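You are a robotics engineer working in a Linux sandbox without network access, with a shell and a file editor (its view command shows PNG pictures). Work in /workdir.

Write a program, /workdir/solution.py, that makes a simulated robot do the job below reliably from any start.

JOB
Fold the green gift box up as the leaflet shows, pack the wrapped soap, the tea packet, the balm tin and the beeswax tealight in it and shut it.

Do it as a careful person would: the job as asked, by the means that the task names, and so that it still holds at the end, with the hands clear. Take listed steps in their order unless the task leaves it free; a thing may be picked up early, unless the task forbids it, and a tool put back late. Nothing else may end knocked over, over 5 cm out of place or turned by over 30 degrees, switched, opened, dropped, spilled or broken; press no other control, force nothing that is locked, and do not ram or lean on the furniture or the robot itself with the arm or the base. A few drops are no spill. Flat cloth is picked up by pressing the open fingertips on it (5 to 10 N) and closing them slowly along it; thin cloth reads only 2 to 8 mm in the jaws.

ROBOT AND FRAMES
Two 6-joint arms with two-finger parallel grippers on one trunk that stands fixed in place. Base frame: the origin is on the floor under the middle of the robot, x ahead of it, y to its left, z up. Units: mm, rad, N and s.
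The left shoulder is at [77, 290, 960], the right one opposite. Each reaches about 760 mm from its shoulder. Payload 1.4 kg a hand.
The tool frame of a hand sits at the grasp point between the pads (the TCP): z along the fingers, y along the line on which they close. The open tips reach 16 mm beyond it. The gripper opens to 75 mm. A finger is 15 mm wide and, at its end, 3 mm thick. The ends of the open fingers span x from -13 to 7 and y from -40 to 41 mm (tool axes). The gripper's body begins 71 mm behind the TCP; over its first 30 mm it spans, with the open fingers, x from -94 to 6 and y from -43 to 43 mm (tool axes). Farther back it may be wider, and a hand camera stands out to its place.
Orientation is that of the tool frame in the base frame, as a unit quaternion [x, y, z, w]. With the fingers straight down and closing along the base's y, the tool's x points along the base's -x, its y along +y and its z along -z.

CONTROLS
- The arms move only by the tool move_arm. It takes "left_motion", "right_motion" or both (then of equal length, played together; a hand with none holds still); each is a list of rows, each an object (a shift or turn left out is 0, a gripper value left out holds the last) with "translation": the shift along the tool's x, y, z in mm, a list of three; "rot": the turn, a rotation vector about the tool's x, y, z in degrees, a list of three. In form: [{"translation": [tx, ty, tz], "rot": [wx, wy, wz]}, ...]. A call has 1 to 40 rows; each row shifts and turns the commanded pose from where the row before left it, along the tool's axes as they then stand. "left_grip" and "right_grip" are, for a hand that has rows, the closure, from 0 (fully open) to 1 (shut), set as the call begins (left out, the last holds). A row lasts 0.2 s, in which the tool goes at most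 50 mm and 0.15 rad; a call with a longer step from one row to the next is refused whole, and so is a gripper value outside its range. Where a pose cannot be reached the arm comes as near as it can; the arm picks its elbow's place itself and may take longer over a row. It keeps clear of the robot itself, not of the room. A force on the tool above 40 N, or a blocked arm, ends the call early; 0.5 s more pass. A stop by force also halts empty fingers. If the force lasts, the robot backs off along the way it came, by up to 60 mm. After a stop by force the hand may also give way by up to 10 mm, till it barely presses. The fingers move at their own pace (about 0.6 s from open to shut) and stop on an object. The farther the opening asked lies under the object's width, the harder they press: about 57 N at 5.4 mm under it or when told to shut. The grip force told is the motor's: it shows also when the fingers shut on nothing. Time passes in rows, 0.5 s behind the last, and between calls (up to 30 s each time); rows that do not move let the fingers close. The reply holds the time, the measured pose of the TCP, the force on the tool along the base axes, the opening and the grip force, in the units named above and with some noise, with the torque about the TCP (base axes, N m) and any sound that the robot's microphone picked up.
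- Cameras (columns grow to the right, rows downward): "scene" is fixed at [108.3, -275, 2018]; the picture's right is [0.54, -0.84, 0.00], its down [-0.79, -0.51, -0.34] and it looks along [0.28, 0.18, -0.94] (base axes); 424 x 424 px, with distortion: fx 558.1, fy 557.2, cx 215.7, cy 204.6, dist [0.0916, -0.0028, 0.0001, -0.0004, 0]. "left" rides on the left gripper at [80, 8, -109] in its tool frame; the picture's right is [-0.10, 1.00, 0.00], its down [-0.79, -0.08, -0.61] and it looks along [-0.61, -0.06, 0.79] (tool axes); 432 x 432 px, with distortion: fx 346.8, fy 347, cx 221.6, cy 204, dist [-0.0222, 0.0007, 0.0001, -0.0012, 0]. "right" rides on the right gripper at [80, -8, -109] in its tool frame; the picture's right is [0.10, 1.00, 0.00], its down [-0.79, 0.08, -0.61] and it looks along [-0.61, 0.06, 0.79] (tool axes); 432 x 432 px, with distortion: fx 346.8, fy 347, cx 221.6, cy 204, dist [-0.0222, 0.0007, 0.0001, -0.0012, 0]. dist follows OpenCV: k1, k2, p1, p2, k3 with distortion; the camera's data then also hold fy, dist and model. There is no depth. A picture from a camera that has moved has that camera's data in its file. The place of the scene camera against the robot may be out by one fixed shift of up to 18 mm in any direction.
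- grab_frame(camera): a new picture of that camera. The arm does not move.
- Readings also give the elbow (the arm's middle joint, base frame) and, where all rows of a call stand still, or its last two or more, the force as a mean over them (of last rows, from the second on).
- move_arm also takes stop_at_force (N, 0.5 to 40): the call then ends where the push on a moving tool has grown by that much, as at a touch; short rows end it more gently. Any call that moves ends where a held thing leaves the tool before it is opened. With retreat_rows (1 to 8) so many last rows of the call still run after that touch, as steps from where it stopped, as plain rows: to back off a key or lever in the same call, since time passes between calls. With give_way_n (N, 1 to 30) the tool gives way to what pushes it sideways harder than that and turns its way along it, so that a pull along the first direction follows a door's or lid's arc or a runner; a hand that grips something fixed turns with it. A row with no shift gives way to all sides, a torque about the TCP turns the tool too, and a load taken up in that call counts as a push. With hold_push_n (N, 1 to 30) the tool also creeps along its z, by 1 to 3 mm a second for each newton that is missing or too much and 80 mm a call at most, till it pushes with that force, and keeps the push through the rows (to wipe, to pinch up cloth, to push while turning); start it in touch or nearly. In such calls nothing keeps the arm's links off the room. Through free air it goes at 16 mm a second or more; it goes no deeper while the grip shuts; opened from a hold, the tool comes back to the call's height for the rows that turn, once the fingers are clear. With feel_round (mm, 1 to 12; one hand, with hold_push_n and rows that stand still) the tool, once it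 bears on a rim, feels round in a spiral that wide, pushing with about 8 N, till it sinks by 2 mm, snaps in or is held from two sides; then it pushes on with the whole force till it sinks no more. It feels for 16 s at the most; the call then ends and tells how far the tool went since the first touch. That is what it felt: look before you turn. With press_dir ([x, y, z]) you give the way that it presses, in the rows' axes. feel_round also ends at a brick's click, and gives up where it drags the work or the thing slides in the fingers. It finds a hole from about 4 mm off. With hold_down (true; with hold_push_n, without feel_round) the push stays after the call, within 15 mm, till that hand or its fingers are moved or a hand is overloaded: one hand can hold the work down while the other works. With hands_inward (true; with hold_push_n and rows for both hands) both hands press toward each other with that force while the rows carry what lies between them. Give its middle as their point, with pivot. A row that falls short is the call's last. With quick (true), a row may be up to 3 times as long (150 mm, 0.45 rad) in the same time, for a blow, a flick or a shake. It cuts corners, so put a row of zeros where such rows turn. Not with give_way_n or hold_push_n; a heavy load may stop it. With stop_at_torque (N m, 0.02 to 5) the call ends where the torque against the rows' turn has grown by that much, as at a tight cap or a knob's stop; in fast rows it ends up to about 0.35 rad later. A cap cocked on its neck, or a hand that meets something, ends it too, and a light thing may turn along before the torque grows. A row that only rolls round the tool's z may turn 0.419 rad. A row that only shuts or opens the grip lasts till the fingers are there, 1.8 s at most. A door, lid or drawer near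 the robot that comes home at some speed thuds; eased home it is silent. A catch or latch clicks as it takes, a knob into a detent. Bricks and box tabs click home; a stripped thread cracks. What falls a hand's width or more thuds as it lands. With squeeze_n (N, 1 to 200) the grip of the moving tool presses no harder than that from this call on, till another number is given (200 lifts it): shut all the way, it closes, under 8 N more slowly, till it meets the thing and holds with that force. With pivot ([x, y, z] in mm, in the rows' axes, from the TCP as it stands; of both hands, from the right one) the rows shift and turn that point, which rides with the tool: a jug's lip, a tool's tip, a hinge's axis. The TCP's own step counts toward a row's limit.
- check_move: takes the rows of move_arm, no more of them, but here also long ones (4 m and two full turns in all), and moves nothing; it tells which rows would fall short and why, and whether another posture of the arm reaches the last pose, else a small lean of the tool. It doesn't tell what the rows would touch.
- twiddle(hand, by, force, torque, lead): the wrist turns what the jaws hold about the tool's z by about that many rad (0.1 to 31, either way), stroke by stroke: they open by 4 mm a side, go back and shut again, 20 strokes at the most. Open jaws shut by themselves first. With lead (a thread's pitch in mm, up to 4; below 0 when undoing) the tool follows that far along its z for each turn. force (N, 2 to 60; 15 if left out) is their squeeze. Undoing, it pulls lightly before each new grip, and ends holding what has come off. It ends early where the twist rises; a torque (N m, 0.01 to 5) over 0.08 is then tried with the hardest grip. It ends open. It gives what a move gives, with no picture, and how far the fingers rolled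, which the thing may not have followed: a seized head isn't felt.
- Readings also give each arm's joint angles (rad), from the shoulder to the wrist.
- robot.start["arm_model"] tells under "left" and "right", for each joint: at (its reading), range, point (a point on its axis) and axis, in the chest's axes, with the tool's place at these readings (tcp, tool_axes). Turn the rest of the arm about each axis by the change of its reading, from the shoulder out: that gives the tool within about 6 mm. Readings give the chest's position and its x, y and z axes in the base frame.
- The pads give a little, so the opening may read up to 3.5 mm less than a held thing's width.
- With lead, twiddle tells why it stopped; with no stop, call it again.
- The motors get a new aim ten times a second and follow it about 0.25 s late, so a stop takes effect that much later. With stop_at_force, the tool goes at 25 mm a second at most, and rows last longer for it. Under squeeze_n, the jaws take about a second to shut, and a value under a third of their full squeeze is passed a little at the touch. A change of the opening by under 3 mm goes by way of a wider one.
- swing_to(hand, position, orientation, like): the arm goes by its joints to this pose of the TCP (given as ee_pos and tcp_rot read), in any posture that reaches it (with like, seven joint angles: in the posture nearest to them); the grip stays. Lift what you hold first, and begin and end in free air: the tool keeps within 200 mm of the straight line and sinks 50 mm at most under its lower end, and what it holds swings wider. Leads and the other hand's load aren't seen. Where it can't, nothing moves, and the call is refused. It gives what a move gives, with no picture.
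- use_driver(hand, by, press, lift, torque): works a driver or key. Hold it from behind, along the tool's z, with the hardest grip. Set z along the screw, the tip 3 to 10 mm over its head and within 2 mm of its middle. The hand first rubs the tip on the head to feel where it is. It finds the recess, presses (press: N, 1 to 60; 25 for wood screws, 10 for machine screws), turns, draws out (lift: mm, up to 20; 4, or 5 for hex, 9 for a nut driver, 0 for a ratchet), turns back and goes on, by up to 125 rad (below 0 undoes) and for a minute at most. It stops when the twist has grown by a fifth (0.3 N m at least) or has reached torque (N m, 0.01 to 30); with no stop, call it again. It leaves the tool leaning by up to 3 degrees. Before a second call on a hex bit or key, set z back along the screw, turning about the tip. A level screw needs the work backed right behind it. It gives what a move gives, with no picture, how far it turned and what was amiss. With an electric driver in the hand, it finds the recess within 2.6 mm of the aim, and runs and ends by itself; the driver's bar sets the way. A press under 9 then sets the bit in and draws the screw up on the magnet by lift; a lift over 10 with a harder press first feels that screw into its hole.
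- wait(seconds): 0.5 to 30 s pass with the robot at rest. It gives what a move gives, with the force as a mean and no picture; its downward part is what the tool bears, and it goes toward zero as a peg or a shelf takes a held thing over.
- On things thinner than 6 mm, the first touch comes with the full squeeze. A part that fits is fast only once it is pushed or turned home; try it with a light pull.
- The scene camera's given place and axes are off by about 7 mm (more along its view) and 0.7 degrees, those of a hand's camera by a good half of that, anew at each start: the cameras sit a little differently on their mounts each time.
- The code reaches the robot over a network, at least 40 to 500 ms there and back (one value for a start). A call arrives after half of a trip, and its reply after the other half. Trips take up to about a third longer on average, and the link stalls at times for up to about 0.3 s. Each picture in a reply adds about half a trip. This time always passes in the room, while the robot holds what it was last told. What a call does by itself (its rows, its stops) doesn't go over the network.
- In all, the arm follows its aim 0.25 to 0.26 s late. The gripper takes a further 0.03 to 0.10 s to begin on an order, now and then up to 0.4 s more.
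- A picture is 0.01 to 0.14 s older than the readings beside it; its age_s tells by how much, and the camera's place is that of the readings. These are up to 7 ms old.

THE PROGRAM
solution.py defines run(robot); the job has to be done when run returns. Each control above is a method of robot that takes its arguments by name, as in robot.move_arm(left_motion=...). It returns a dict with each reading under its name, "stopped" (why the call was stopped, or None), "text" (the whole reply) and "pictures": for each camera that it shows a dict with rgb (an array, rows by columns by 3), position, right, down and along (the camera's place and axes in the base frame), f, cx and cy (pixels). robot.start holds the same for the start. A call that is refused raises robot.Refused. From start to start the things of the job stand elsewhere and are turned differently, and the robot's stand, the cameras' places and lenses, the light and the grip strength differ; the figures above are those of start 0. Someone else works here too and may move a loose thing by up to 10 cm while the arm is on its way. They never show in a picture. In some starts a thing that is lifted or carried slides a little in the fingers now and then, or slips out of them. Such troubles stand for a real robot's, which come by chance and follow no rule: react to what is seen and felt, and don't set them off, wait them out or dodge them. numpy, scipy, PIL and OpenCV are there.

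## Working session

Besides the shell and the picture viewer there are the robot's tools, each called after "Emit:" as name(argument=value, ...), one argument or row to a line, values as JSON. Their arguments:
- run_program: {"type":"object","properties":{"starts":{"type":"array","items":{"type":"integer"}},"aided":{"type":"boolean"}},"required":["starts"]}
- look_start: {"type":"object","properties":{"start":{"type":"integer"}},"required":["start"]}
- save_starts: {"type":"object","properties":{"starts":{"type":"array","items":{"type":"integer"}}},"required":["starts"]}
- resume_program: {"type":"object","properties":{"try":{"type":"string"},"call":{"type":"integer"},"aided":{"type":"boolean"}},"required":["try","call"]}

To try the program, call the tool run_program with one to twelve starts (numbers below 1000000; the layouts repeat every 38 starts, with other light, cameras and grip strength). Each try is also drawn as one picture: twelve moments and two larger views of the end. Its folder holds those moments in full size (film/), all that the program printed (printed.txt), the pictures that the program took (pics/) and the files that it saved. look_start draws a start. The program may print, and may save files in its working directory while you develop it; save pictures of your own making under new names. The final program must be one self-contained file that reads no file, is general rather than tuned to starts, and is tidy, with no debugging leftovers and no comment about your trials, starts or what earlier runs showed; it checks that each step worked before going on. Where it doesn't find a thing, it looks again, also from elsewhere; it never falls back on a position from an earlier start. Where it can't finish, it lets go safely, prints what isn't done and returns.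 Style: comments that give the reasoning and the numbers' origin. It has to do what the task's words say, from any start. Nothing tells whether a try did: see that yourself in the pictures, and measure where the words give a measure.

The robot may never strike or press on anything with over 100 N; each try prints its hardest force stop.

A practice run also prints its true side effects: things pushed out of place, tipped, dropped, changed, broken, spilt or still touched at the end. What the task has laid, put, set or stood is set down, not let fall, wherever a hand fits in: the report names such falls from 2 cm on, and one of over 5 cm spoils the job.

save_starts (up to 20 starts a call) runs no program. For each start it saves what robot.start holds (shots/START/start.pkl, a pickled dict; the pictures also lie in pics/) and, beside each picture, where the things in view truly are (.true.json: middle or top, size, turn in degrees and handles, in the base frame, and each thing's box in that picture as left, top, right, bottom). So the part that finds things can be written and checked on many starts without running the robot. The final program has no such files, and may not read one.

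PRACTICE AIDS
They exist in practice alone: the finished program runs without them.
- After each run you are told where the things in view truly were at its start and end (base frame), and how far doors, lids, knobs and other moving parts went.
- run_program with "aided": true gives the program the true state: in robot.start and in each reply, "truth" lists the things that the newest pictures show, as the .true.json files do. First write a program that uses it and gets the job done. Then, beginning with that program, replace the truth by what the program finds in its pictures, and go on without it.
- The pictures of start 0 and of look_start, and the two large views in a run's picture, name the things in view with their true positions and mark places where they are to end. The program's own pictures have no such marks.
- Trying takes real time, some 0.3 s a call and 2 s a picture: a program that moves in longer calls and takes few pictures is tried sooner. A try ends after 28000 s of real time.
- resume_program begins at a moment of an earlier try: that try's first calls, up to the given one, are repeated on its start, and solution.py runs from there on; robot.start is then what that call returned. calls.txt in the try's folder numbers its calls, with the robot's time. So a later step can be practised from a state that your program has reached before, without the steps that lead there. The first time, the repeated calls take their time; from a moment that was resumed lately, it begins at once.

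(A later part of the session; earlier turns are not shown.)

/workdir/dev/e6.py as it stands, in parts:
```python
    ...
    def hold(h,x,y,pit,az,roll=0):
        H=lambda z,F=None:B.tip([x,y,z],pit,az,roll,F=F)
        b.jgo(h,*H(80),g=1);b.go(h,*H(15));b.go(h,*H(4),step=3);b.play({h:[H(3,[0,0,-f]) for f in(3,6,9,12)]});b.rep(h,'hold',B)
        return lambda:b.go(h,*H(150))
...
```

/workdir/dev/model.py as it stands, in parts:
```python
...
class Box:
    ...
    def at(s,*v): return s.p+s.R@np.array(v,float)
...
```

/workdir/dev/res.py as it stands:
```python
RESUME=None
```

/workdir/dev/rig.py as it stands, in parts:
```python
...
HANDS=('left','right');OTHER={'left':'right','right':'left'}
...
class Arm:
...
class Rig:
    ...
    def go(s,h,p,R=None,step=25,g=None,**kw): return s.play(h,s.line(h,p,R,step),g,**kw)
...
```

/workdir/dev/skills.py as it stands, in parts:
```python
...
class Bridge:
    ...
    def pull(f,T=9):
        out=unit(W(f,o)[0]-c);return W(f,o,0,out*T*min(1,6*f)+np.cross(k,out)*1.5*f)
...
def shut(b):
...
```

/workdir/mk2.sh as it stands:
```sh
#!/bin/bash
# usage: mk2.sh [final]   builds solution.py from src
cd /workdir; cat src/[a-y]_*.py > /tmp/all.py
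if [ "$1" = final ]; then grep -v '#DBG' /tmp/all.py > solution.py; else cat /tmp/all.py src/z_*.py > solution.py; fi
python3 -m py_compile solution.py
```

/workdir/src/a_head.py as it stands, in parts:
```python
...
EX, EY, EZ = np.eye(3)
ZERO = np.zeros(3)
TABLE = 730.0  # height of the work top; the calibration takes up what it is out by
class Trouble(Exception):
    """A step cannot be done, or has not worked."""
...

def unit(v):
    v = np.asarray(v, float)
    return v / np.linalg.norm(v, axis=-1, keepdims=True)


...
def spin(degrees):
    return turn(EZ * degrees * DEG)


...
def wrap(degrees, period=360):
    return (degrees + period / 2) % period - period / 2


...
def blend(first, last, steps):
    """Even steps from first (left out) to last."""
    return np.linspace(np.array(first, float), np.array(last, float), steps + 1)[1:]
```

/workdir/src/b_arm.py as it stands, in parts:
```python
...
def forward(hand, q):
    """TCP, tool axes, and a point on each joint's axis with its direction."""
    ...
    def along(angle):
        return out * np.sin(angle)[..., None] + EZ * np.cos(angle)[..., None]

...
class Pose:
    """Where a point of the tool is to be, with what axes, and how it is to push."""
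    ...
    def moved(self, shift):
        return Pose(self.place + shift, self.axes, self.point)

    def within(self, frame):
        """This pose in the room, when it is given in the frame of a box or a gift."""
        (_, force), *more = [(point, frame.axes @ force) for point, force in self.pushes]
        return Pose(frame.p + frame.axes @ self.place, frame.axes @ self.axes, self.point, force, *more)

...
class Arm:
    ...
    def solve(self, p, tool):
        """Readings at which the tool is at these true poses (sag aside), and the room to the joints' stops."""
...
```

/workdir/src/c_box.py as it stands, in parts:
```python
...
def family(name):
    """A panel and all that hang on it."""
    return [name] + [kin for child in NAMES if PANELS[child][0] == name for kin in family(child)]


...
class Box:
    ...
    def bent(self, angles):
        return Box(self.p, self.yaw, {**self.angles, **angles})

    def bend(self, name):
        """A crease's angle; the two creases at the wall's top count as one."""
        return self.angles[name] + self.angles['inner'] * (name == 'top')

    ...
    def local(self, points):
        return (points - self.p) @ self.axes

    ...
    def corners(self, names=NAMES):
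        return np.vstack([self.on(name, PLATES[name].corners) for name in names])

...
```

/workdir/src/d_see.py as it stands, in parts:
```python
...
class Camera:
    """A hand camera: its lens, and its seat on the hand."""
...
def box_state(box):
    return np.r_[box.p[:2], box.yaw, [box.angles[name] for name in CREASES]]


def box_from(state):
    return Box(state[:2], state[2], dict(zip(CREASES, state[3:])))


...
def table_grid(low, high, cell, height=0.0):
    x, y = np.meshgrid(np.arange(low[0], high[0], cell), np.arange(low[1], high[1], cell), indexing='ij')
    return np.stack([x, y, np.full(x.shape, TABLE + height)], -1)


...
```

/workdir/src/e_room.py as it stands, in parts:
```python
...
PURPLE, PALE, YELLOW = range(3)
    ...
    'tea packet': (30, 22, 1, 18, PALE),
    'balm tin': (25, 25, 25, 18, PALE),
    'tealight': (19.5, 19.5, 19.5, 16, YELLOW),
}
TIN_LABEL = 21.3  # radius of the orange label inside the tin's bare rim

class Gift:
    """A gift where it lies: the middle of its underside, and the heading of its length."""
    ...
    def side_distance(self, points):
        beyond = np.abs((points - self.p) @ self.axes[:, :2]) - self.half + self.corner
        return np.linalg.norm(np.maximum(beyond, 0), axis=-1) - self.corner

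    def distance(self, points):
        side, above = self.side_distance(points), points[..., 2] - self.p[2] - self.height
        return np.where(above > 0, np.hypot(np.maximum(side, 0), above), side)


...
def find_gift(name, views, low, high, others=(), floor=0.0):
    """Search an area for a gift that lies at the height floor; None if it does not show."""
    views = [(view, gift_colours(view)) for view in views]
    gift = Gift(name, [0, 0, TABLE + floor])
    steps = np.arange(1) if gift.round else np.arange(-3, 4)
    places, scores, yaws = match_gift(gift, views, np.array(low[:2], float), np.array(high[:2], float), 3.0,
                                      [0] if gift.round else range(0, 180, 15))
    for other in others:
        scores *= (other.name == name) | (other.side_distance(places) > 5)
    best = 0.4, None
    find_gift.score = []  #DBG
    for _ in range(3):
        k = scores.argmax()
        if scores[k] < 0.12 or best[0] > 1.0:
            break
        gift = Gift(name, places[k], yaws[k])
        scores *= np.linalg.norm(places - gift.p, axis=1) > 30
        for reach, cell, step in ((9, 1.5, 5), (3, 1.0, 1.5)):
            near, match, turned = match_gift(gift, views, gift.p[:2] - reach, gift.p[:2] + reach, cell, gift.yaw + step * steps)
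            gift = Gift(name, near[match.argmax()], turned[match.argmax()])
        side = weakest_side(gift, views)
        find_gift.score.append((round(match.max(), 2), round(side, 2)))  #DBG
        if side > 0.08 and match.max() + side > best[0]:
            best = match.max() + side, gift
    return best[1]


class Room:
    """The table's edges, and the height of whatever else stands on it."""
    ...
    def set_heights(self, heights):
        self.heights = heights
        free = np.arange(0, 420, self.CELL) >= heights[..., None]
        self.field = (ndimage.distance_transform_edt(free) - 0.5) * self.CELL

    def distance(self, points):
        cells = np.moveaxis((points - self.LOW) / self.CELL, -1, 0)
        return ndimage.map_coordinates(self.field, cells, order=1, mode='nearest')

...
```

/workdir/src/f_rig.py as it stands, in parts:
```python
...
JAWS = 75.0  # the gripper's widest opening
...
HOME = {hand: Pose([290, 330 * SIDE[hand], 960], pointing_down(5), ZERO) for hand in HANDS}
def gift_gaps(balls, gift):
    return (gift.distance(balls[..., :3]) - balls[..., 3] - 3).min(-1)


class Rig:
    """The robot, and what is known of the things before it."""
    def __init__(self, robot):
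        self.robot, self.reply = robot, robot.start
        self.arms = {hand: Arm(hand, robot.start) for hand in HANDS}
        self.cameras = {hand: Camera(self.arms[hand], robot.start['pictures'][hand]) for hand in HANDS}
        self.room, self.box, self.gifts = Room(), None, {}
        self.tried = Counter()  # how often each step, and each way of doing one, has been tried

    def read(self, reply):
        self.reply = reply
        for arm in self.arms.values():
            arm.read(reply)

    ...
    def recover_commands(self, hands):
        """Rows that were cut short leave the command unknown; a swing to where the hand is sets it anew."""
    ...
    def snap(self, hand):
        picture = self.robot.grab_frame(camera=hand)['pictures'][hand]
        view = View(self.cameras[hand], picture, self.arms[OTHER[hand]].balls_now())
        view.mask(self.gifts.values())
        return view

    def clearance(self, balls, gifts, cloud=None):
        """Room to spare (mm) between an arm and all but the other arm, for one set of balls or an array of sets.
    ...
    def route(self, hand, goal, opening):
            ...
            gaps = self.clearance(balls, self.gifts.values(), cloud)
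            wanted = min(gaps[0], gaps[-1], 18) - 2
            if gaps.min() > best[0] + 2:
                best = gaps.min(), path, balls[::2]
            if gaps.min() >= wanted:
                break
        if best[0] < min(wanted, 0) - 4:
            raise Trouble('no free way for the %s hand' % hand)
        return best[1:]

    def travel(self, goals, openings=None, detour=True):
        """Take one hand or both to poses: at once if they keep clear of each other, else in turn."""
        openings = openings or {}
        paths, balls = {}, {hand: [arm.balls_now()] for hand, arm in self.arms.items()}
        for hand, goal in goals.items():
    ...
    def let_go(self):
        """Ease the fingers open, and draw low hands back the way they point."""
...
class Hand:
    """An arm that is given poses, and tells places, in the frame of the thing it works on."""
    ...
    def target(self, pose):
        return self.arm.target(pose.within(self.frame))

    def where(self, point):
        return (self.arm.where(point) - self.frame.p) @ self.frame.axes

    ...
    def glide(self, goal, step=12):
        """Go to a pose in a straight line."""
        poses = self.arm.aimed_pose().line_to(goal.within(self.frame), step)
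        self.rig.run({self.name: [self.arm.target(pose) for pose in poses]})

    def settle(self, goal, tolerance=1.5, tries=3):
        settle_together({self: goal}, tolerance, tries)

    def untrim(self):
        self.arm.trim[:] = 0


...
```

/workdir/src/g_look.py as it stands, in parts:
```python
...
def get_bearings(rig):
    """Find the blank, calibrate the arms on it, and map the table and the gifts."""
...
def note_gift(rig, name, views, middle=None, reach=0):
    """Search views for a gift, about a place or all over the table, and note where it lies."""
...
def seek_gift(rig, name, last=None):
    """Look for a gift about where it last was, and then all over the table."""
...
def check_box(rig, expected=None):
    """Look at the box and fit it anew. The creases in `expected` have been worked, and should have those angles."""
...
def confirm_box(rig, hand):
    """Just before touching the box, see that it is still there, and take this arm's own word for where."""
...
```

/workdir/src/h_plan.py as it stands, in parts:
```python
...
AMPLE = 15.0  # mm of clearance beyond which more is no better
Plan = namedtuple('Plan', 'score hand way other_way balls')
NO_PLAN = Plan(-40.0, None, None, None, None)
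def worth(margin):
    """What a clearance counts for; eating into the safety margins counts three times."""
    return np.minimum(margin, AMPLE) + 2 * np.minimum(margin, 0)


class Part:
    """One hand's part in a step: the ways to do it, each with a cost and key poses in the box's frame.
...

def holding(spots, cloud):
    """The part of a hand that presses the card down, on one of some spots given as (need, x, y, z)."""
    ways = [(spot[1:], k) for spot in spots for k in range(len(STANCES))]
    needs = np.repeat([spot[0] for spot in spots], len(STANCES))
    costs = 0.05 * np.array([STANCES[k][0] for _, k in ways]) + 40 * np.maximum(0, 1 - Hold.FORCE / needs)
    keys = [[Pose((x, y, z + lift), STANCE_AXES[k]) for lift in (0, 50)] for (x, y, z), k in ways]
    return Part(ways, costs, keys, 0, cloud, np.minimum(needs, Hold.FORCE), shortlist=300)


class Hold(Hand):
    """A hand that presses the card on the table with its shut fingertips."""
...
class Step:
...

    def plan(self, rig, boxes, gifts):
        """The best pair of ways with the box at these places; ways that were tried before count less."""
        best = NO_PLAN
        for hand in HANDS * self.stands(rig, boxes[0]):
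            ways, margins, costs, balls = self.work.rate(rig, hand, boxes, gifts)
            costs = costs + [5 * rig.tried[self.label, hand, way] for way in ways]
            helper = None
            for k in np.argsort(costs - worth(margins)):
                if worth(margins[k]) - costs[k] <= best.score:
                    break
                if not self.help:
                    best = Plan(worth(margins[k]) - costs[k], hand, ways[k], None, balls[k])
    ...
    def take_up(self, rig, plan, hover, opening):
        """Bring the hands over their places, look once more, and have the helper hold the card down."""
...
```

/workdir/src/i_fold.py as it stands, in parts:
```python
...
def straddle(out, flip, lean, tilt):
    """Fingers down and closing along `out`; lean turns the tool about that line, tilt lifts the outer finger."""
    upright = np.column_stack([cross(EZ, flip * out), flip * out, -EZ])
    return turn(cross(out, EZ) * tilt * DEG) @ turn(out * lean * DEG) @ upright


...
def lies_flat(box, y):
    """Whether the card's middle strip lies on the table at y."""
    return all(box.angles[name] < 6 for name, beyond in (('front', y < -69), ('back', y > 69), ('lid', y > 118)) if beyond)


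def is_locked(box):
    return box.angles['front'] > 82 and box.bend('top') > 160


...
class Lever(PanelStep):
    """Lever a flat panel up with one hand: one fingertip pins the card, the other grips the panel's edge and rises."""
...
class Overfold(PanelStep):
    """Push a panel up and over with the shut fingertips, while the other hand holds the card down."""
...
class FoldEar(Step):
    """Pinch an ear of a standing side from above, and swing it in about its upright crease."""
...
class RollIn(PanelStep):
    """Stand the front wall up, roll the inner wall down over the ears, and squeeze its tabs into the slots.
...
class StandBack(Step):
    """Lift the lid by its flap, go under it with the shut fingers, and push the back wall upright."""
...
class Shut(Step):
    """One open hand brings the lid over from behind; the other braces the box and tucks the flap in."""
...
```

```bash
cd /workdir; python3 - <<'E'
import re
p='src/h_plan.py';s=open(p).read()
s=s.replace('''    def plan(self, rig, boxes, gifts):
        """The best pair of ways with the box at these places; ways that were tried before count less."""
        best = NO_PLAN
''','''    def plan(self, rig, boxes, gifts, floor=NO_PLAN.score):
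        """The best pair of ways above a floor, with the box at these places. Ways tried before count less."""
        best = NO_PLAN._replace(score=floor)
''')
s=s.replace('''        return best

    @staticmethod
    def gaps(sets, balls):
        balls = balls.reshape(-1, 4)
''','''        return best if best.hand else NO_PLAN

    @staticmethod
    def gaps(sets, balls):
        """Gap between some balls and each of several sets. Neighbours overlap, so every other ball will do."""
        sets, balls = sets[..., ::2, :], balls[..., ::2, :].reshape(-1, 4)
''')
s=s.replace('''def holding(spots, cloud):''','''def holding(spots, cloud, shortlist=300):''').replace("np.minimum(needs, Hold.FORCE), shortlist=300)","np.minimum(needs, Hold.FORCE), shortlist)")
open(p,'w').write(s)
E
cat > src/j_shift.py <<'E'

# ---------------------------------------------------------------- shifting the box

def between(start, goal, f):
    return Box(start.p + (goal.p - start.p) * f, start.yaw + wrap(goal.yaw - start.yaw) * f, start.angles)


def stages(start, goal, count=3):
    return [between(start, goal, f) for f in np.linspace(0, 1, count)]


def shift_of(start, goal):
    """The farthest that either end of the box moves (mm)."""
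    return max(np.linalg.norm(goal.at(0, y, 0) - start.at(0, y, 0)) for y in (-100, 230))


class Drag(Step):
    """Slide the card along with shut fingertips pressed on it: the pads hold better than the table does.

    Two hands can turn it too. One hand alone, near the middle, only draws it along.
    """

    FORCE = 8.0
    meetings = {0: 0, 2: 2, 4: 4}

    def __init__(self, box, hands):
        super().__init__(box, 'box')

        def pressing(rows, shortlist):
            spots = [(self.FORCE, x, y, CARD) for x in (-45, 0, 45) for y in rows if lies_flat(box, y)]
            return holding(spots, self.box.cloud(), shortlist)

        self.work = pressing((150, 190, 225) if hands == 2 else (20, 95), 30)
        self.help = pressing((-95, -30, 20), 100) if hands == 2 else None

    def perform(self, rig, plan, goal):
        holds = [Hold(rig, name, way) for name, way in ((plan.hand, plan.way), (OTHER[plan.hand], plan.other_way)) if way]
        rig.travel({**HOME, **{hold.name: hold.pose(50).within(rig.box) for hold in holds}}, dict.fromkeys(HANDS, 0))
        confirm_box(rig, plan.hand)
        start, leads = rig.box, {hold: ZERO for hold in holds}

        def spot(hold, f):
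            return between(start, goal, f).at(*hold.spot)

        def play(steps):
            def pose(hold, f, height, press, pull):
                friction = unit(spot(hold, f + 0.01) - spot(hold, f) + 1e-9) * 0.5 * self.FORCE
                return Pose(spot(hold, f) + EZ * height + leads[hold] * pull, between(start, goal, f).axes @ hold.axes,
                            hold.corner, friction * pull - EZ * self.FORCE * press)

            rig.run({hold.name: [hold.arm.target(pose(hold, *step)) for step in steps] for hold in holds})

        def misses(f):
            return np.array([spot(hold, f) - hold.arm.where(hold.corner) for hold in holds]) * [1, 1, 0]

        play([(0, height, 0, 0) for height in (38, 26, 16, 10, 6, 3, 0, -2)] + [(0, 0, press, 0) for press in (0.4, 0.8, 1)])
        at_first = misses(0)
        marks = blend(0, 1, int(shift_of(start, goal) / 7) + 2)
        for part in np.split(marks, range(10, len(marks), 10)) + [[1, 1, 1]] * 3:
            play([(f, 0, 1, 1) for f in part])
            behind = misses(part[-1]) - at_first
            dbg('  drag %.2f' % part[-1], *behind[:, :2])  #DBG
            if part[-1] == 1 and np.abs(behind).max() < 5:
                break
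            leads = {hold: np.clip(leads[hold] + 0.7 * miss, -30, 30) for hold, miss in zip(holds, behind)}
        play([(1, 0, share, share ** 2) for share in (0.7, 0.4, 0.1)] + [(1, height, 0, 0) for height in (10, 30, 50, 70)])


class Tow(Step):
    """Once the front wall is locked it is stiff enough to be a handle."""

    def __init__(self, box):
        super().__init__(box, 'box')
        ways = list(product((0, -35, 35), FLIPS, (0, 15, -15, 30, -30)))
        self.work = Part(ways, [0.05 * abs(x) + 0.1 * abs(lean) for x, _, lean in ways],
                         [[self.pose(way, lift) for lift in (0, 60)] for way in ways], 30, self.box.cloud(family('front')))

    def pose(self, way, lift=0):
        return Pose([way[0], -65, 30 + lift], straddle(EY, *way[1:], 0))

    def perform(self, rig, plan, goal):
        hand, _ = self.take_up(rig, plan, self.pose(plan.way, 60), 30)
        grip, start = self.pose(plan.way), rig.box
        hand.settle(self.pose(plan.way, 45), 2.5)
        hand.glide(grip, 8)
        hand.settle(grip, 2)
        hand.play([grip] * 6, 0, squeeze_n=30)
        if not 4 < hand.arm.opening < 14:
            raise Trouble('the front wall is not in the fingers')
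        hand = Hand(rig, plan.hand)
        hand.play([grip.within(box) for box in stages(start, goal, int(shift_of(start, goal) / 10) + 3)])
        hand.frame = goal
        hand.settle(grip, 3, 2)
        hand.play([self.pose(plan.way, lift) for lift in (0, 0, 0, 10, 25, 45, 65)], 30, squeeze_n=200)


def box_clearance(rig, boxes):
    """Room (mm) between the box at these places and the other things on the table."""
    cloud = Box(ZERO, 0, boxes[0].angles).cloud()
    return min(rig.room.distance(box.p + cloud @ box.axes.T).min() for box in boxes)


def ground_of(boxes):
    """Points of the box that are low enough to meet a gift, at all these places."""
    cloud = Box(ZERO, 0, boxes[0].angles).cloud()
    return np.vstack([box.p + cloud[cloud[:, 2] < 25] @ box.axes.T for box in boxes])


def gifts_in_the_way(rig, start, goal):
    """Loose gifts that the box would sweep along, or that would lie too near it at the goal."""
    sweep, there = ground_of(stages(start, goal, 7)[1:]), ground_of([goal])
    return [gift for gift in loose_gifts(rig)
            if gift.side_distance(sweep).min() < 12 or gift.side_distance(there).min() < 30]


def best_place(rig, steps, floor):
    """The place for the box that suits the next step, and as many as may be of those after it.

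    Each step that can be done there saves a shift of the box, and counts 8; a gift
    that has to make room costs 4. Gives the place and the next step's score.
    """
    box, facing = rig.box, 180 * round(rig.box.yaw / 180)
    least = min(20, box_clearance(rig, [box]))
    places = [Box((x, y), facing + yaw, box.angles)
              for x in np.arange(max(rig.room.near + 45, 310), 570, 30) for y in range(-300, 301, 50)
              for yaw in range(-30, 31, 15)]
    places = [place for place in places if abs(place.at(0, 80, 0)[1]) < 210
              and box_clearance(rig, [place]) >= 20 and box_clearance(rig, stages(box, place, 5)) >= least - 5]
    scores = {place: steps[0].plan(rig, [place], [], floor).score for place in places}
    values = {place: score - 0.01 * shift_of(box, place) - 4 * len(gifts_in_the_way(rig, box, place))
              for place, score in scores.items() if score > floor}
    if not values:
        return box, NO_PLAN.score
    going = [place for place in values if scores[place] > GOOD + 2]
    for step in steps[1:]:
        going = sorted(going, key=values.get, reverse=True)[:40]
        later = {place: step.plan(rig, [place], [], GOOD + 2).score for place in going}
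        going = [place for place in going if later[place] > GOOD + 2]
        for place in going:
            values[place] += 8 + 0.3 * min(later[place], 4)
    place = max(values, key=values.get)
    dbg('best place', place.p[:2], place.yaw, '%.0f value %.0f' % (scores[place], values[place]), 'of', len(places), len(values))  #DBG
    return place, scores[place]


def shift_box(rig, goal):
    """Take the box to a place, in as few pulls as the arms' reach allows."""
    for _ in range(4):
        for gift in gifts_in_the_way(rig, rig.box, goal):
            park(rig, gift.name, ground_of(stages(rig.box, goal, 7)))
        box = rig.box
        if is_locked(box):
            options = [(Tow(box), goal, 0)]
        else:
            options = [(Drag(box, 2), goal, 0), (Drag(box, 1), Box(goal.p, box.yaw, box.angles), 14)]
        pulls = [(step, between(box, end, f), cost + 20 * (1 - f)) for step, end, cost in options for f in (1, 0.6, 0.3)]
        pulls = [(step.plan(rig, stages(box, end), loose_gifts(rig)), step, end, cost) for step, end, cost in pulls
                 if shift_of(box, end) > 15 and box_clearance(rig, [end]) > min(10, box_clearance(rig, [box]))]
        plan, step, end, _ = max(pulls, key=lambda pull: pull[0].score - pull[3], default=(NO_PLAN,) * 4)
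        dbg('shift', plan[:4], 'to', getattr(end, 'p', 0), getattr(end, 'yaw', 0))  #DBG
        if plan.score < WORST:
            raise Trouble('there is no way to shift the box')
        step.perform(rig, plan, end)
        rig.box = end
        check_box(rig)
        if shift_of(rig.box, goal) < 25:
            return
E
cat > src/k_carry.py <<'E'

# ---------------------------------------------------------------- carrying the gifts

GRIP, GRIP_HEIGHT = np.array([-2, 0, 9.0]), 11.5  # the pads' point that holds a gift, and how high up
GRIP_LEANS = np.array([10, 0, -11, -22, -32, -40])  # at -22 the flared fingers stand straightest
GRIP_AXES = np.array([straddle(EX, 1, lean, 0) for lean in GRIP_LEANS])

# Places on the box's floor, in the order of packing. They leave room for the
# fingers in between, and for the wings and the flap along the walls.
BERTHS = {'tea packet': (-31, 32), 'soap': (-31, -21), 'balm tin': (38, 30), 'tealight': (38, -24)}
FLOOR_LOW, FLOOR_HIGH = np.array([-72, -48]), np.array([72, 60])

Carry = namedtuple('Carry', 'score hand across pick_axes place_axes goal')


def is_packed(rig, gift):
    return (np.abs(rig.box.local(gift.p)[:2]) < (66, 50)).all() and gift.p[2] > TABLE


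def loose_gifts(rig):
    return [gift for gift in rig.gifts.values() if not is_packed(rig, gift)]


def grips(rig, hand, gift, across, spare, walls):
    """For each lean, the best margin with which a hand holds a gift where it lies, and the tool's axes for that.

    The jaws close across the gift or along it, and open by spare (mm) beyond it.
    """
    arm = rig.arms[hand]
    turns = range(0, 360, 20) if gift.round else (90 * across, 90 * across + 180)
    axes = np.array([spin(gift.yaw + yaw) @ GRIP_AXES for yaw in turns])
    p = gift.p + EZ * GRIP_HEIGHT - axes @ GRIP
    _, slack, points, _ = arm.solve(p, axes)
    slack = np.minimum(slack, arm.solve(p + EZ * 70, axes)[1])
    balls = arm.balls(p, axes, points, min(2 * gift.half[across] + spare, JAWS))
    gaps = walls.query(balls[..., :3], distance_upper_bound=55)[0]
    body = np.nonzero(~ENDS)[0]
    gaps[..., body] = np.minimum(gaps[..., body], balls[..., body, 2] - TABLE - 3)
    # The balls overstate the thin fingertips by about 4 mm.
    others = [other for other in rig.gifts.values() if other.name != gift.name]
    margins = np.min([(slack - 0.08) * 120, (gaps - balls[..., 3]).min(-1), rig.clearance(balls, others) + 4], 0)
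    best = (worth(margins) + np.minimum(slack, 0.6)).argmax(0)
    return margins[best, range(len(best))], axes[best, range(len(best))]


def plan_carries(rig, gift, goals):
    """The best way to carry a gift to each of some goals. It stays level, so the hand keeps its lean."""
    cloud = rig.box.cloud()
    walls = cKDTree(np.vstack([cloud[cloud[:, 2] > TABLE + 8], ZERO]))
    carries = [Carry(NO_PLAN.score, None, 0, None, None, goal) for goal in goals]
    for hand, across in product(HANDS, range(2 - gift.round)):
        picks, pick_axes = grips(rig, hand, gift, across, 24, walls)
        costs = 0.08 * np.abs(GRIP_LEANS + 11) + 4 * rig.tried[gift.name, hand, across]
        for k, goal in enumerate(goals):
            if (worth(picks) - costs).max() > carries[k].score:
                places, place_axes = grips(rig, hand, goal, across, 8, walls)
                scores = worth(np.minimum(picks, places)) + 0.1 * worth(np.maximum(picks, places)) - costs
                lean = scores.argmax()
                if scores[lean] > carries[k].score:
                    carries[k] = Carry(scores[lean], hand, across, pick_axes[lean], place_axes[lean], goal)
    return carries


def gap_to_gifts(rig, gift):
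    outline = gift.corners()[:24]
    return min([other.side_distance(outline).min() for other in rig.gifts.values() if other.name != gift.name], default=99)


def plan_packing(rig, gift):
    """The best carry to the gift's berth, or a little beside it if the others have not landed on theirs."""
    carries = []
    shifts = list(product((0, -5, 5), repeat=2))
    goals = [Gift(gift.name, rig.box.at(*np.add(BERTHS[gift.name], shift), CARD), rig.box.yaw) for shift in shifts]
    for shift, carry in zip(shifts, plan_carries(rig, gift, goals)):
        outline = rig.box.local(carry.goal.corners())[:, :2]
        margin = min(gap_to_gifts(rig, carry.goal) - 4, (outline - FLOOR_LOW).min(), (FLOOR_HIGH - outline).min())
        carries.append(carry._replace(score=carry.score + min(margin, 3) - 0.1 * np.hypot(*shift)))
    return max(carries, key=lambda carry: carry.score)


def park(rig, name, keep_off, to_pack=False):
    """Set a gift down on free table, well off some points; with to_pack, where it is easy to pack from."""
    for _ in range(3):
        gift, nearest = rig.gifts[name], cKDTree(np.vstack([keep_off, ground_of([rig.box])])[:, :2])
        spots = table_grid((rig.room.near + 45, rig.room.right + 45), (640, 520), 35).reshape(-1, 3)
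        spots = [Gift(name, spot) for spot, away in zip(spots, nearest.query(spots[:, :2])[0])
                 if away > 65 and rig.room.distance(spot[None])[0] > 60]
        values = {spot: 0.1 * min(nearest.query(spot.p[:2])[0], 110 if to_pack else 170) + 0.3 * min(gap_to_gifts(rig, spot), 45)
                  - 0.015 * np.linalg.norm(spot.p - gift.p) for spot in spots if gap_to_gifts(rig, spot) > 22}
        options = []
        for spot in sorted(values, key=values.get, reverse=True)[:40]:
            goals = [Gift(name, spot.p, yaw) for yaw in range(0, 1 if gift.round else 180, 30)]
            for carry in plan_carries(rig, gift, goals):
                if carry.score > WORST:
                    options.append((min(carry.score, 8) + values[spot], carry))
        options = sorted(options, key=lambda option: -option[0])
        if to_pack:
            options = [(value + 2 * min(plan_packing(rig, carry.goal).score, 0), carry) for value, carry in options[:40]]
        if not options:
            raise Trouble('there is no way to move the ' + name)
        if carry_gift(rig, max(options, key=lambda option: option[0])[1]):
            return


def carry_gift(rig, carry):
    """Take a gift to its goal and see it there. False if it was not where it had been."""
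    goal, name = carry.goal, carry.goal.name
    hand, gift, width = Hand(rig, carry.hand), rig.gifts[name], 2 * goal.half[carry.across]
    dbg('carry', name, '%.0f' % carry.score, carry.hand, carry.across, gift.p[:2], '->', goal.p[:2], round(goal.yaw))  #DBG

    def taking(lift):
        return Pose(gift.p + EZ * (GRIP_HEIGHT + lift), axes, GRIP)

    axes = carry.pick_axes
    rig.travel({**HOME, carry.hand: taking(55)}, {carry.hand: min(width + 24, JAWS)})
    seen = note_gift(rig, name, [rig.snap(carry.hand)], gift.p, 18)
    twist = wrap(seen.yaw - gift.yaw, 180) * (not gift.round) if seen else 0
    if not seen or abs(twist) > 15:
        seek_gift(rig, name, gift.p)
        return False
    gift, axes = seen, spin(twist) @ axes
    hand.glide(taking(25))
    hand.settle(taking(22))
    hand.glide(taking(0), 6)
    hand.settle(taking(0), 2, 2)
    hand.play([taking(0)] * 7, 0, squeeze_n=20)
    dbg_gift(rig, name, 'gripped %.1f' % hand.arm.opening, hand.where(GRIP))  #DBG
    if abs(hand.arm.opening - width + 1) > 5:
        rig.tried[name, carry.hand, carry.across] += 1
        rig.let_go()
        seek_gift(rig, name, gift.p)
        return False
    # The jaws have centred the gift between them; the other two ways it stays as it lay.
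    pose = hand.arm.pose()
    foot = (gift.p - pose.p) @ pose.axes * [1, 0, 1]
    hand.arm.load = (rig.gifts.pop(name).corners() - gift.p) @ pose.axes + foot
    place_axes = carry.place_axes @ axes.T @ pose.axes

    def setting(lift):
        return Pose(goal.p + EZ * lift, place_axes, foot)

    try:
        hand.play([taking(lift) for lift in (4, 12, 24, 38)])
        rig.travel({carry.hand: setting(72 if goal.p[2] > TABLE else 35)})
        if goal.p[2] > TABLE:
            hand.settle(setting(68), 2.5)
        hand.glide(setting(26), 10)
        hand.settle(setting(24))
        hand.glide(setting(0), 5)
        hand.settle(setting(-1.5), 2, 2)
    except Trouble as trouble:
        print('Carrying the %s: %s' % (name, trouble))
        last = hand.where(foot)
        put_down(rig, hand, foot)
        seek_gift(rig, name, last * [1, 1, 0] + EZ * TABLE)
        return False
    dbg_gift(rig, name, 'down %.1f' % hand.arm.opening, hand.where(foot))  #DBG
    hand.play([setting(-1)] * 4, min(width + 8, JAWS), squeeze_n=200)
    hand.arm.load = np.zeros((0, 3))
    hand.untrim()
    hand.play([setting(lift) for lift in (3, 9, 18, 30, 45, 60, 75)])
    rig.gifts[name] = goal
    if not note_gift(rig, name, [rig.snap(carry.hand)], goal.p, 18):
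        seek_gift(rig, name, goal.p)
    dbg_gift(rig, name, 'left', rig.gifts[name].p)  #DBG
    return True


def put_down(rig, hand, foot):
    """After a mishap: lower what the hand may still hold till it rests, and let go."""
    if hand.arm.opening > 25:
        start = hand.arm.pose()
        try:
            hand.glide(start.moved(EZ * (TABLE - hand.where(foot)[2])), 6)
        except Trouble:
            pass  # it has come to rest on something
    hand.arm.load = np.zeros((0, 3))
    rig.let_go()
E
cat > src/l_job.py <<'E'

# ---------------------------------------------------------------- the job

MOST_TRIES = 6


def next_fold(box, tried):
    """The leaflet's next step that the box still needs before it is packed, or None."""
    def short(name, wanted, enough):
        return box.bend(name) < (wanted if tried[name] < 2 else enough)

    def farther(name, angle):
        return angle + 4 * min(tried[name], 2)

    if not is_locked(box):
        for mark in '+-':
            # A side cannot go past the upright once its ears are in.
            side, ears = 'side' + mark, max(box.angles['front ear' + mark], box.angles['back ear' + mark])
            if ears < 35 and short(side, 82, 72):
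                lever = box.angles[side] < 7 and tried[side] % 3 == 2
                return Lever(box, side) if lever else Overfold(box, side, farther(side, 152))
        for ear in ('front ear+', 'front ear-'):
            if short(ear, 75, 60):
                return FoldEar(box, ear, farther(ear, 150))
    for ear in ('back ear+', 'back ear-'):
        if box.angles['back'] < 25 and short(ear, 85, 76):
            return FoldEar(box, ear, farther(ear, 165))
    if not is_locked(box):
        if box.angles['front'] < 25 and short('top', 70, 55):
            return Overfold(box, 'top', farther('top', 155))
        return Overfold(box, 'front', farther('front', 90)) if box.angles['front'] < 35 else RollIn(box)
    if box.angles['back'] < 25:
        for wing in ('wing+', 'wing-'):
            if short(wing, 84, 78):
                return Lever(box, wing) if box.angles[wing] < 9 else Overfold(box, wing, farther(wing, 158))
        if short('flap', 45, 25):
            return Lever(box, 'flap')
    return StandBack(box) if box.angles['back'] < 33 else None


def steps_from(step):
    """A step and those that should follow it."""
    steps, box, tried = [step], step.box, Counter()
    while not isinstance(steps[-1], Shut) and len(steps) < 20:
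        box = box.bent(steps[-1].result)
        tried[steps[-1].name] = 2 * (not isinstance(steps[-1], Lever))
        steps.append(next_fold(box, tried) or Shut(box))
    return steps


def make_room(rig, step):
    """Plan a step; if it does not fit, move the gifts that are in its way, or the box."""
    for shifts in range(3):
        plan = step.plan(rig, [rig.box], loose_gifts(rig))
        dbg('plan', step.label, '%.0f' % plan.score, plan[1:4])  #DBG
        if plan.score > GOOD:
            break
        free = step.plan(rig, [rig.box], [])
        if free.score <= GOOD and shifts < 2:
            place, score = best_place(rig, steps_from(step), max(free.score + 3, WORST))
            if score > free.score:
                shift_box(rig, place)
                free = step.plan(rig, [rig.box], [])
        for gift in loose_gifts(rig):
            if free.hand and gift_gaps(free.balls, gift).min() < 3:
                park(rig, gift.name, free.balls[free.balls[..., 2] - free.balls[..., 3] < TABLE + 40][:, :3])
    else:
        plan = step.plan(rig, [rig.box], loose_gifts(rig))
    if plan.score < WORST:
        raise Trouble('there is no room for the hands at the ' + step.name)
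    return plan


def work(rig, step):
    """Do a step, and see what came of it."""
    if rig.tried[step.name] >= MOST_TRIES:
        raise GiveUp('the %s does not stay folded' % step.name)
    plan = make_room(rig, step)
    rig.tried.update([step.name, (step.label, plan.hand, plan.way)])
    rig.expected = step.result
    step.perform(rig, plan)
    check_box(rig, step.result)


def pack(rig, name):
    carry = plan_packing(rig, rig.gifts[name])
    dbg('pack', name, '%.0f' % carry.score)  #DBG
    rig.tried[name] += 1
    if rig.tried[name] > MOST_TRIES:
        raise GiveUp('the %s does not get into the box' % name)
    if carry.score > GOOD or carry.score > WORST and rig.tried[name] > 2:
        carry_gift(rig, carry)
    else:
        park(rig, name, np.zeros((0, 3)), to_pack=True)


def is_shut(box):
    return box.angles['back'] > 84 and box.angles['back'] + box.angles['lid'] > 175 and box.angles['flap'] > 75


def advance(rig):
    """Do the next thing that the job needs. False when there is none."""
    dbg_save(rig)  #DBG
    if is_shut(rig.box):
        return False
    fold = next_fold(rig.box, rig.tried)
    waiting = [name for name in BERTHS if not is_packed(rig, rig.gifts[name])]
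    if fold:
        work(rig, fold)
    elif waiting:
        pack(rig, waiting[0])
    else:
        work(rig, Shut(rig.box))
    return True


def recover(rig):
    """Get the hands clear, and find out how things now stand."""
    rig.let_go()
    check_box(rig, rig.expected)
    for name in GIFT_SHAPES:
        if name not in rig.gifts:
            seek_gift(rig, name)


def do_job(rig):
    mishaps, shaken = 0, False
    while True:
        try:
            if shaken:
                recover(rig)
            shaken, rig.expected = False, {}
            if not advance(rig):
                return
        except Trouble as trouble:
            print('Trouble:', trouble)
            mishaps, shaken = mishaps + 1, True
            if mishaps > 12:
                raise GiveUp(trouble) from None


def run(robot):
    rig = Rig(robot)
    try:
        get_bearings(rig)
        do_job(rig)
        print('The box is folded, packed and shut.')
    except (Trouble, GiveUp) as reason:
        print('Not done:', reason)
        rig.let_go()
    try:
        rig.travel(HOME)
    except Trouble as trouble:
        print('The hands stay where they are:', trouble)
E
python3 - <<'E'
p='/workdir/src/a_head.py';s=open(p).read()
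s=s.replace('''def unit(v):''','''class GiveUp(Exception):
    """Trying again is of no more use."""


def unit(v):''');open(p,'w').write(s)
p='/workdir/src/h_plan.py';s=open(p).read()
s=s.replace('''Plan = namedtuple''','''# A plan's score is the worth of its tightest clearance, less its costs. Above GOOD
# only the safety margins are touched; under WORST the hands would meet something.
GOOD, WORST = -9.0, -22.0
Plan = namedtuple''');open(p,'w').write(s)
p='/workdir/src/f_rig.py';s=open(p).read()
s=s.replace('''has been tried

''','''has been tried
        self.expected = {}  # the angles that the step at hand should leave

''',1);open(p,'w').write(s)
E
cat > src/z_debug.py <<'E'

# ---- debugging only
TRUE = {'left side': 'side-', 'right side': 'side+', 'left front ear': 'front ear-', 'right front ear': 'front ear+', 'left back ear': 'back ear-', 'right back ear': 'back ear+',
        'front wall': 'front', 'wall top': 'top', 'inner wall': 'inner', 'back wall': 'back', 'lid': 'lid', 'lid flap': 'flap', 'left lid wing': 'wing-', 'right lid wing': 'wing+',
        'green gift box': 'box', 'wrapped soap': 'soap', 'beeswax tealight': 'tealight'}
LOG = dict(n=0, move=0, snaps=[], states={}, fits=[], truth={}, t0=time.process_time(), lines=[], moves=[])


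def dbg(*a):
    line = ' '.join(str(x) for x in (LOG['n'],) + a)
    LOG['lines'].append(line)
    if not line.split(' ', 1)[1].startswith('  '):
        print(line)


def truth_angles(names=None):
    T = LOG['truth']
    return ' '.join('%s %.0f' % (n, T[n]['now']) for n in (names or CREASES) if n in T and (names or abs(T[n]['now']) > 2))


def dbg_at(rig, text, *names):
    dbg('  ' + text, '|', truth_angles(names))


def dbg_gift(rig, name, text, p):
    t = LOG['truth'].get(name)
    dbg('  %s %s' % (name, text), p, '|', t and (t['centre'], t['yaw'], t['tilt']))


def dbg_box(rig, box, spread, share):
    T = LOG['truth']
    LOG['fits'].append(dict(n=LOG['n'], guess=box_state(rig.box), expected=dict(rig.expected), fit=box_state(box), share=share, truth=dict(T)))
    err = ''
    if 'box' in T:
        err = 'off %s %.0f ' % ((box.p - T['box']['centre'])[:2].round(), wrap(box.yaw - T['box']['yaw']))
        err += ' '.join('%s=%.0f' % (n, T[n]['now']) for n in CREASES if n in T and abs(T[n]['now'] - box.angles[n]) > 3)
    shown = [n for n in CREASES if n in rig.expected or abs(box.angles[n] - rig.box.angles[n]) > 4]
    dbg('box %.2f' % share, box.p[:2].round(), '%.0f' % box.yaw, ' '.join('%s %.0f' % (n, box.angles[n]) for n in shown), '|', err)


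def dbg_state(rig):
    return dict(n=LOG['move'], errors={h: a.errors.copy() for h, a in rig.arms.items()}, cams={h: {k: v for k, v in vars(c).items() if k != 'arm'} for h, c in rig.cameras.items()},
                room=(rig.room.near, rig.room.right, rig.room.heights.astype(np.int16)), box=rig.box and box_state(rig.box), gifts={n: (g.p, g.yaw) for n, g in rig.gifts.items()}, tried=dict(rig.tried))


def dbg_save(rig):
    LOG['states'][LOG['move']] = dbg_state(rig)
    dbg('  state', LOG['move'], 'cpu %.0f' % (time.process_time() - LOG['t0']))
    dbg_dump()


def dbg_dump():
    pickle.dump(LOG, open('log.pkl', 'wb'))
    open('lines.txt', 'w').write('\n'.join(LOG['lines']) + '\n')


def dbg_restore(robot, S):
    rig = Rig.__new__(Rig)
    rig.robot, rig.reply, rig.arms, rig.cameras = robot, robot.start, {h: Arm(h, robot.start) for h in HANDS}, {}
    for h in HANDS:
        rig.arms[h].errors = S['errors'][h]
        rig.cameras[h] = Camera.__new__(Camera)
        vars(rig.cameras[h]).update(S['cams'][h], arm=rig.arms[h])
    rig.room = Room()
    rig.room.near, rig.room.right = S['room'][:2]
    rig.room.set_heights(S['room'][2].astype(float))
    rig.box, rig.gifts, rig.tried, rig.expected = box_from(S['box']), {n: Gift(n, *g) for n, g in S['gifts'].items()}, Counter(S['tried']), {}
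    return rig


class Spy:
    def __init__(self, robot):
        self.robot, self.start, self.Refused = robot, robot.start, robot.Refused

    def __getattr__(self, name):
        def call(**k):
            r = getattr(self.robot, name)(**k)
            LOG['n'] += 1
            if name != 'grab_frame':
                LOG['move'] = LOG['n']
                LOG['moves'].append((LOG['n'], {k: v for k, v in r.items() if k not in ('pictures', 'truth', 'text')}))
            LOG['truth'].update({TRUE.get(n, n): t for t in r.get('truth', []) for n in [t['name'].replace('green gift box ', '')]})
            for x in r['text'].split('\n'):
                if 'heard' in x or 'out of reach' in x:
                    dbg('  ' + x[:150])
            if r.get('stopped'):
                dbg('stopped', r['stopped'][:120])
            return r
        return call


plain_snap, plain_run = Rig.snap, run


def spy_snap(rig, hand):
    view = plain_snap(rig, hand)
    LOG['snaps'].append(dict(n=LOG['n'], hand=hand, opening=view.opening, play=view.play, in_the_way=view.in_the_way, truth=dict(LOG['truth'])))
    return view


Rig.snap = spy_snap


def run(robot):
    robot = Spy(robot)
    try:
        if RESUME:
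            import base64, zlib
            S = pickle.loads(zlib.decompress(base64.b64decode(RESUME)))
            LOG['n'] = LOG['move'] = S['n']
            rig = dbg_restore(robot, S)
            rig.recover_commands(HANDS)
            try:
                do_job(rig)
                print('done')
            except GiveUp as e:
                print('Not done', e)
                rig.let_go()
            rig.travel(HOME)
        else:
            plain_run(robot)
    except StopHere:
        pass
    finally:
        dbg('end', truth_angles(), 'cpu %.0f' % (time.process_time() - LOG['t0']))
        dbg_dump()


class StopHere(Exception):
    pass


plain_advance = advance


def advance(rig):
    LOG['steps'] = LOG.get('steps', 0) + 1
    if LOG['steps'] > MAX_STEPS:
        dbg_save(rig)
        raise StopHere
    return plain_advance(rig)
E
cat > res2.py <<'E'
# usage: res2.py MAX_STEPS [run call [python edits of S]]
import sys,pickle,base64,zlib,glob
R=None
if len(sys.argv)>2:
    S=pickle.load(open(glob.glob(f'/workdir/runs/{sys.argv[2]}*/log.pkl')[0],'rb'))['states'][int(sys.argv[3])]
    if len(sys.argv)>4: exec(sys.argv[4])
    R=base64.b64encode(zlib.compress(pickle.dumps(S))).decode()
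open('/workdir/src/z_a.py','w').write('\nRESUME, MAX_STEPS = %r, %s\n'%(R,sys.argv[1]))
E
python3 res2.py 99; ./mk2.sh; ls runs/054_start24/pics | head -8; cat runs/054_start24/pics/004_*.json; python3 -c "
import pickle;L=pickle.load(open('runs/054_start24/log.pkl','rb'));print(L[3]['r']['text'][:1500]);print(L[3]['r'].keys())"
```

```text
000_left.json
000_left.png
000_right.json
000_right.png
000_scene.json
000_scene.png
005_left.json
005_left.png
t: 8.8
left_ee_pos: [503.7, 209.4, 1071.8]
left_tcp_rot: [0.865, 0.43, 0.26, -0.001]
left_force: [-4.1, 3.7, -4.3]
left_torque: [-0.14, -0.06, 0.02]
left_opening: 74.9
left_grip_force: 0.1
left_joint angles: [0.435, 0.356, 0.0, 1.223, 1.215, 1.976, -1.857]
left_elbow: [158.8, 252.1, 1209.9]
right_ee_pos: [289.4, -332.5, 960.8]
right_tcp_rot: [0.0, 0.999, -0.004, 0.047]
right_force: [2.9, -0.2, 1.4]
right_torque: [0.03, 0.04, -0.07]
right_opening: 74.8
right_grip_force: 0.1
right_joint angles: [-0.12, -0.072, 0.0, 1.96, 1.161, 1.567, -0.12]
right_elbow: [64.7, -299.1, 1224.4]
left joints allow a turn about the tool's z of: [0.175, -1.571]
chest position: [0.0, -0.1, 960.0]
chest axes: [[1.0, 0.0, 0.0], [0.0, 1.0, 0.0], [0.0, 0.0, 1.0]]
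dict_keys(['stopped', 'text', 't', 'left_ee_pos', 'left_tcp_rot', 'left_force', 'left_torque', 'left_opening', 'left_grip_force', 'left_joint angles', 'left_elbow', 'right_ee_pos', 'right_tcp_rot', 'right_force', 'right_torque', 'right_opening', 'right_grip_force', 'right_joint angles', 'right_elbow', "left joints allow a turn about the tool's z of", 'chest position', 'chest axes', 'truth'])cat: 'runs/054_start24/pics/004_*.json': No such file or directory
```

```bash
cd /workdir; python3 - <<'E'
p='/workdir/src/e_room.py';s=open(p).read()
s=s.replace("""    'balm tin': (25, 25, 25, 18, PALE),
    'tealight': (19.5, 19.5, 19.5, 16, YELLOW),
""","""    'tealight': (19.5, 19.5, 19.5, 16, YELLOW),
    'balm tin': (25, 25, 25, 18, PALE),
""");open(p,'w').write(s)
E
python3 res2.py 0; ./mk2.sh
cat > /tmp/dry.py <<'E'
# dry run with a perfect robot and perfect sight.  usage: dry.py run[:call] | start N (get_bearings only)
import os;os.environ['OMP_NUM_THREADS']='1'
import sys,glob,pickle,time,json
os.chdir('/tmp')
exec(compile(open('/workdir/solution.py').read(),'solution.py','exec'))
arg=sys.argv[1]
d=pickle.load(open('/workdir/shots/19/start.pkl','rb'));d.update(truth=[],stopped=None,text='');RIG=[];PICS=d['pictures'];HELD={}
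class Fake:
    start=d
    class Refused(Exception): pass
    def move_arm(s,**k):
        rig=RIG[0]
        for h in HANDS:
            if h+'_grip' in k:
                fr=sys._getframe(1);w=0
                while fr:
                    n=fr.f_code.co_qualname
                    if k.get('squeeze_n',200)<50 or k[h+'_grip']==1 and 'squeeze_n' in k: w=max(w,fr.f_locals['width']-1 if n=='carry_gift' else {'FoldEar.perform':2,'Tow.perform':8,'Lever.perform':30}.get(n,0))
                    fr=fr.f_back
                d[h+'_opening']=max(75*(1-k[h+'_grip']),w)
            if h+'_motion' in k:
                p,R=forward(h,rig.arms[h].aim)[:2];d[h+'_ee_pos']=p.tolist();d[h+'_tcp_rot']=Rotation.from_matrix(R).as_quat().tolist()
                assert 0<len(k[h+'_motion'])<=40
                for r in k[h+'_motion']: assert np.linalg.norm(r['translation'])<=50 and np.linalg.norm(r['rot'])*DEG<=0.15
        LOG['rows']=LOG.get('rows',0)+max(len(k.get(h+'_motion',[])) for h in HANDS)
        return d
    def grab_frame(s,camera):
        a=RIG[0].arms[camera];c=RIG[0].cameras[camera];ax=a.read_axes@c.given[1];LOG['pics']=LOG.get('pics',0)+1
        return dict(text='',pictures={camera:dict(PICS[camera],position=a.read_p+a.read_axes@c.given[0],right=ax[:,0],down=ax[:,1],along=ax[:,2])})
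    def swing_to(s,**k): return d
i0=Rig.__init__;r0=dbg_restore
def init(s,r): i0(s,r);RIG.append(s)
Rig.__init__=init
def dbg_restore(robot,S): RIG.append(r0(robot,S));return RIG[0]
def dbg_dump(): pass
if arg!='start':
    import base64,zlib
    run_,_,call=arg.partition(':');St=pickle.load(open(glob.glob(f'/workdir/runs/{run_}*/log.pkl')[0],'rb'))['states'];S=St[int(call) if call else min(St)]
    RESUME=base64.b64encode(zlib.compress(pickle.dumps(S)));MAX_STEPS=int(sys.argv[2]) if len(sys.argv)>2 else 99
    def measure_box(views,guess,unsure): return guess,np.zeros(20),0.9
    def confirm_box(rig,hand): rig.snap(hand)
    def dbg_box(*a): pass
    def note_gift(rig,name,views,middle=None,reach=0): return rig.gifts[name]
    def settle_together(*a): pass
    e0=Overfold.raise_edge
    Overfold.raise_edge=lambda *a:e0(*a) or True
    MOST_TRIES=3;rest_angle=lambda a:0.62*(a-13)
else:
    def search_box(*a): return Box([396,-121],9),80000
    f0=fit_boxes
    def fit_boxes(g,reaches,*a,**k): f0(g,reaches[:1],*a,**k);[setattr(x,'errors',np.zeros(18)) for x in RIG[0].arms.values()];return [(g[0][0],None,.9)]
    def seek_gift(*a): pass
run(Fake());print('rows',LOG.get('rows'),'pics',LOG.get('pics'))
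E
python3 /tmp/dry.py start
```

```text
12 coarse [ 396. -121.  730.] 9 80000
38 calibrated 0.90 20 2 tips
38 gift soap [] None None
38 gift tea packet [(np.float64(0.3), np.float64(-0.0)), (np.float64(0.2), np.float64(-0.0)), (np.float64(0.19), np.float64(-0.0))] None None
38 gift tealight [(np.float64(0.37), np.float64(0.08)), (np.float64(0.41), np.float64(0.15)), (np.float64(0.2), np.float64(-0.0))] [342.5 448.  730. ] 0
38 gift balm tin [(np.float64(0.23), np.float64(0.11)), (np.float64(0.23), np.float64(-0.03))] None None
38 end  cpu 13
rows 311 pics 20
```

```bash
cd /workdir; sed -i 's/find_gift.score.append((round(match.max(), 2), round(side, 2)))/find_gift.score.append("%.2f+%.2f" % (match.max(), side))/' src/e_room.py; python3 res2.py 2; ./mk2.sh
```

```text
(no output)
```

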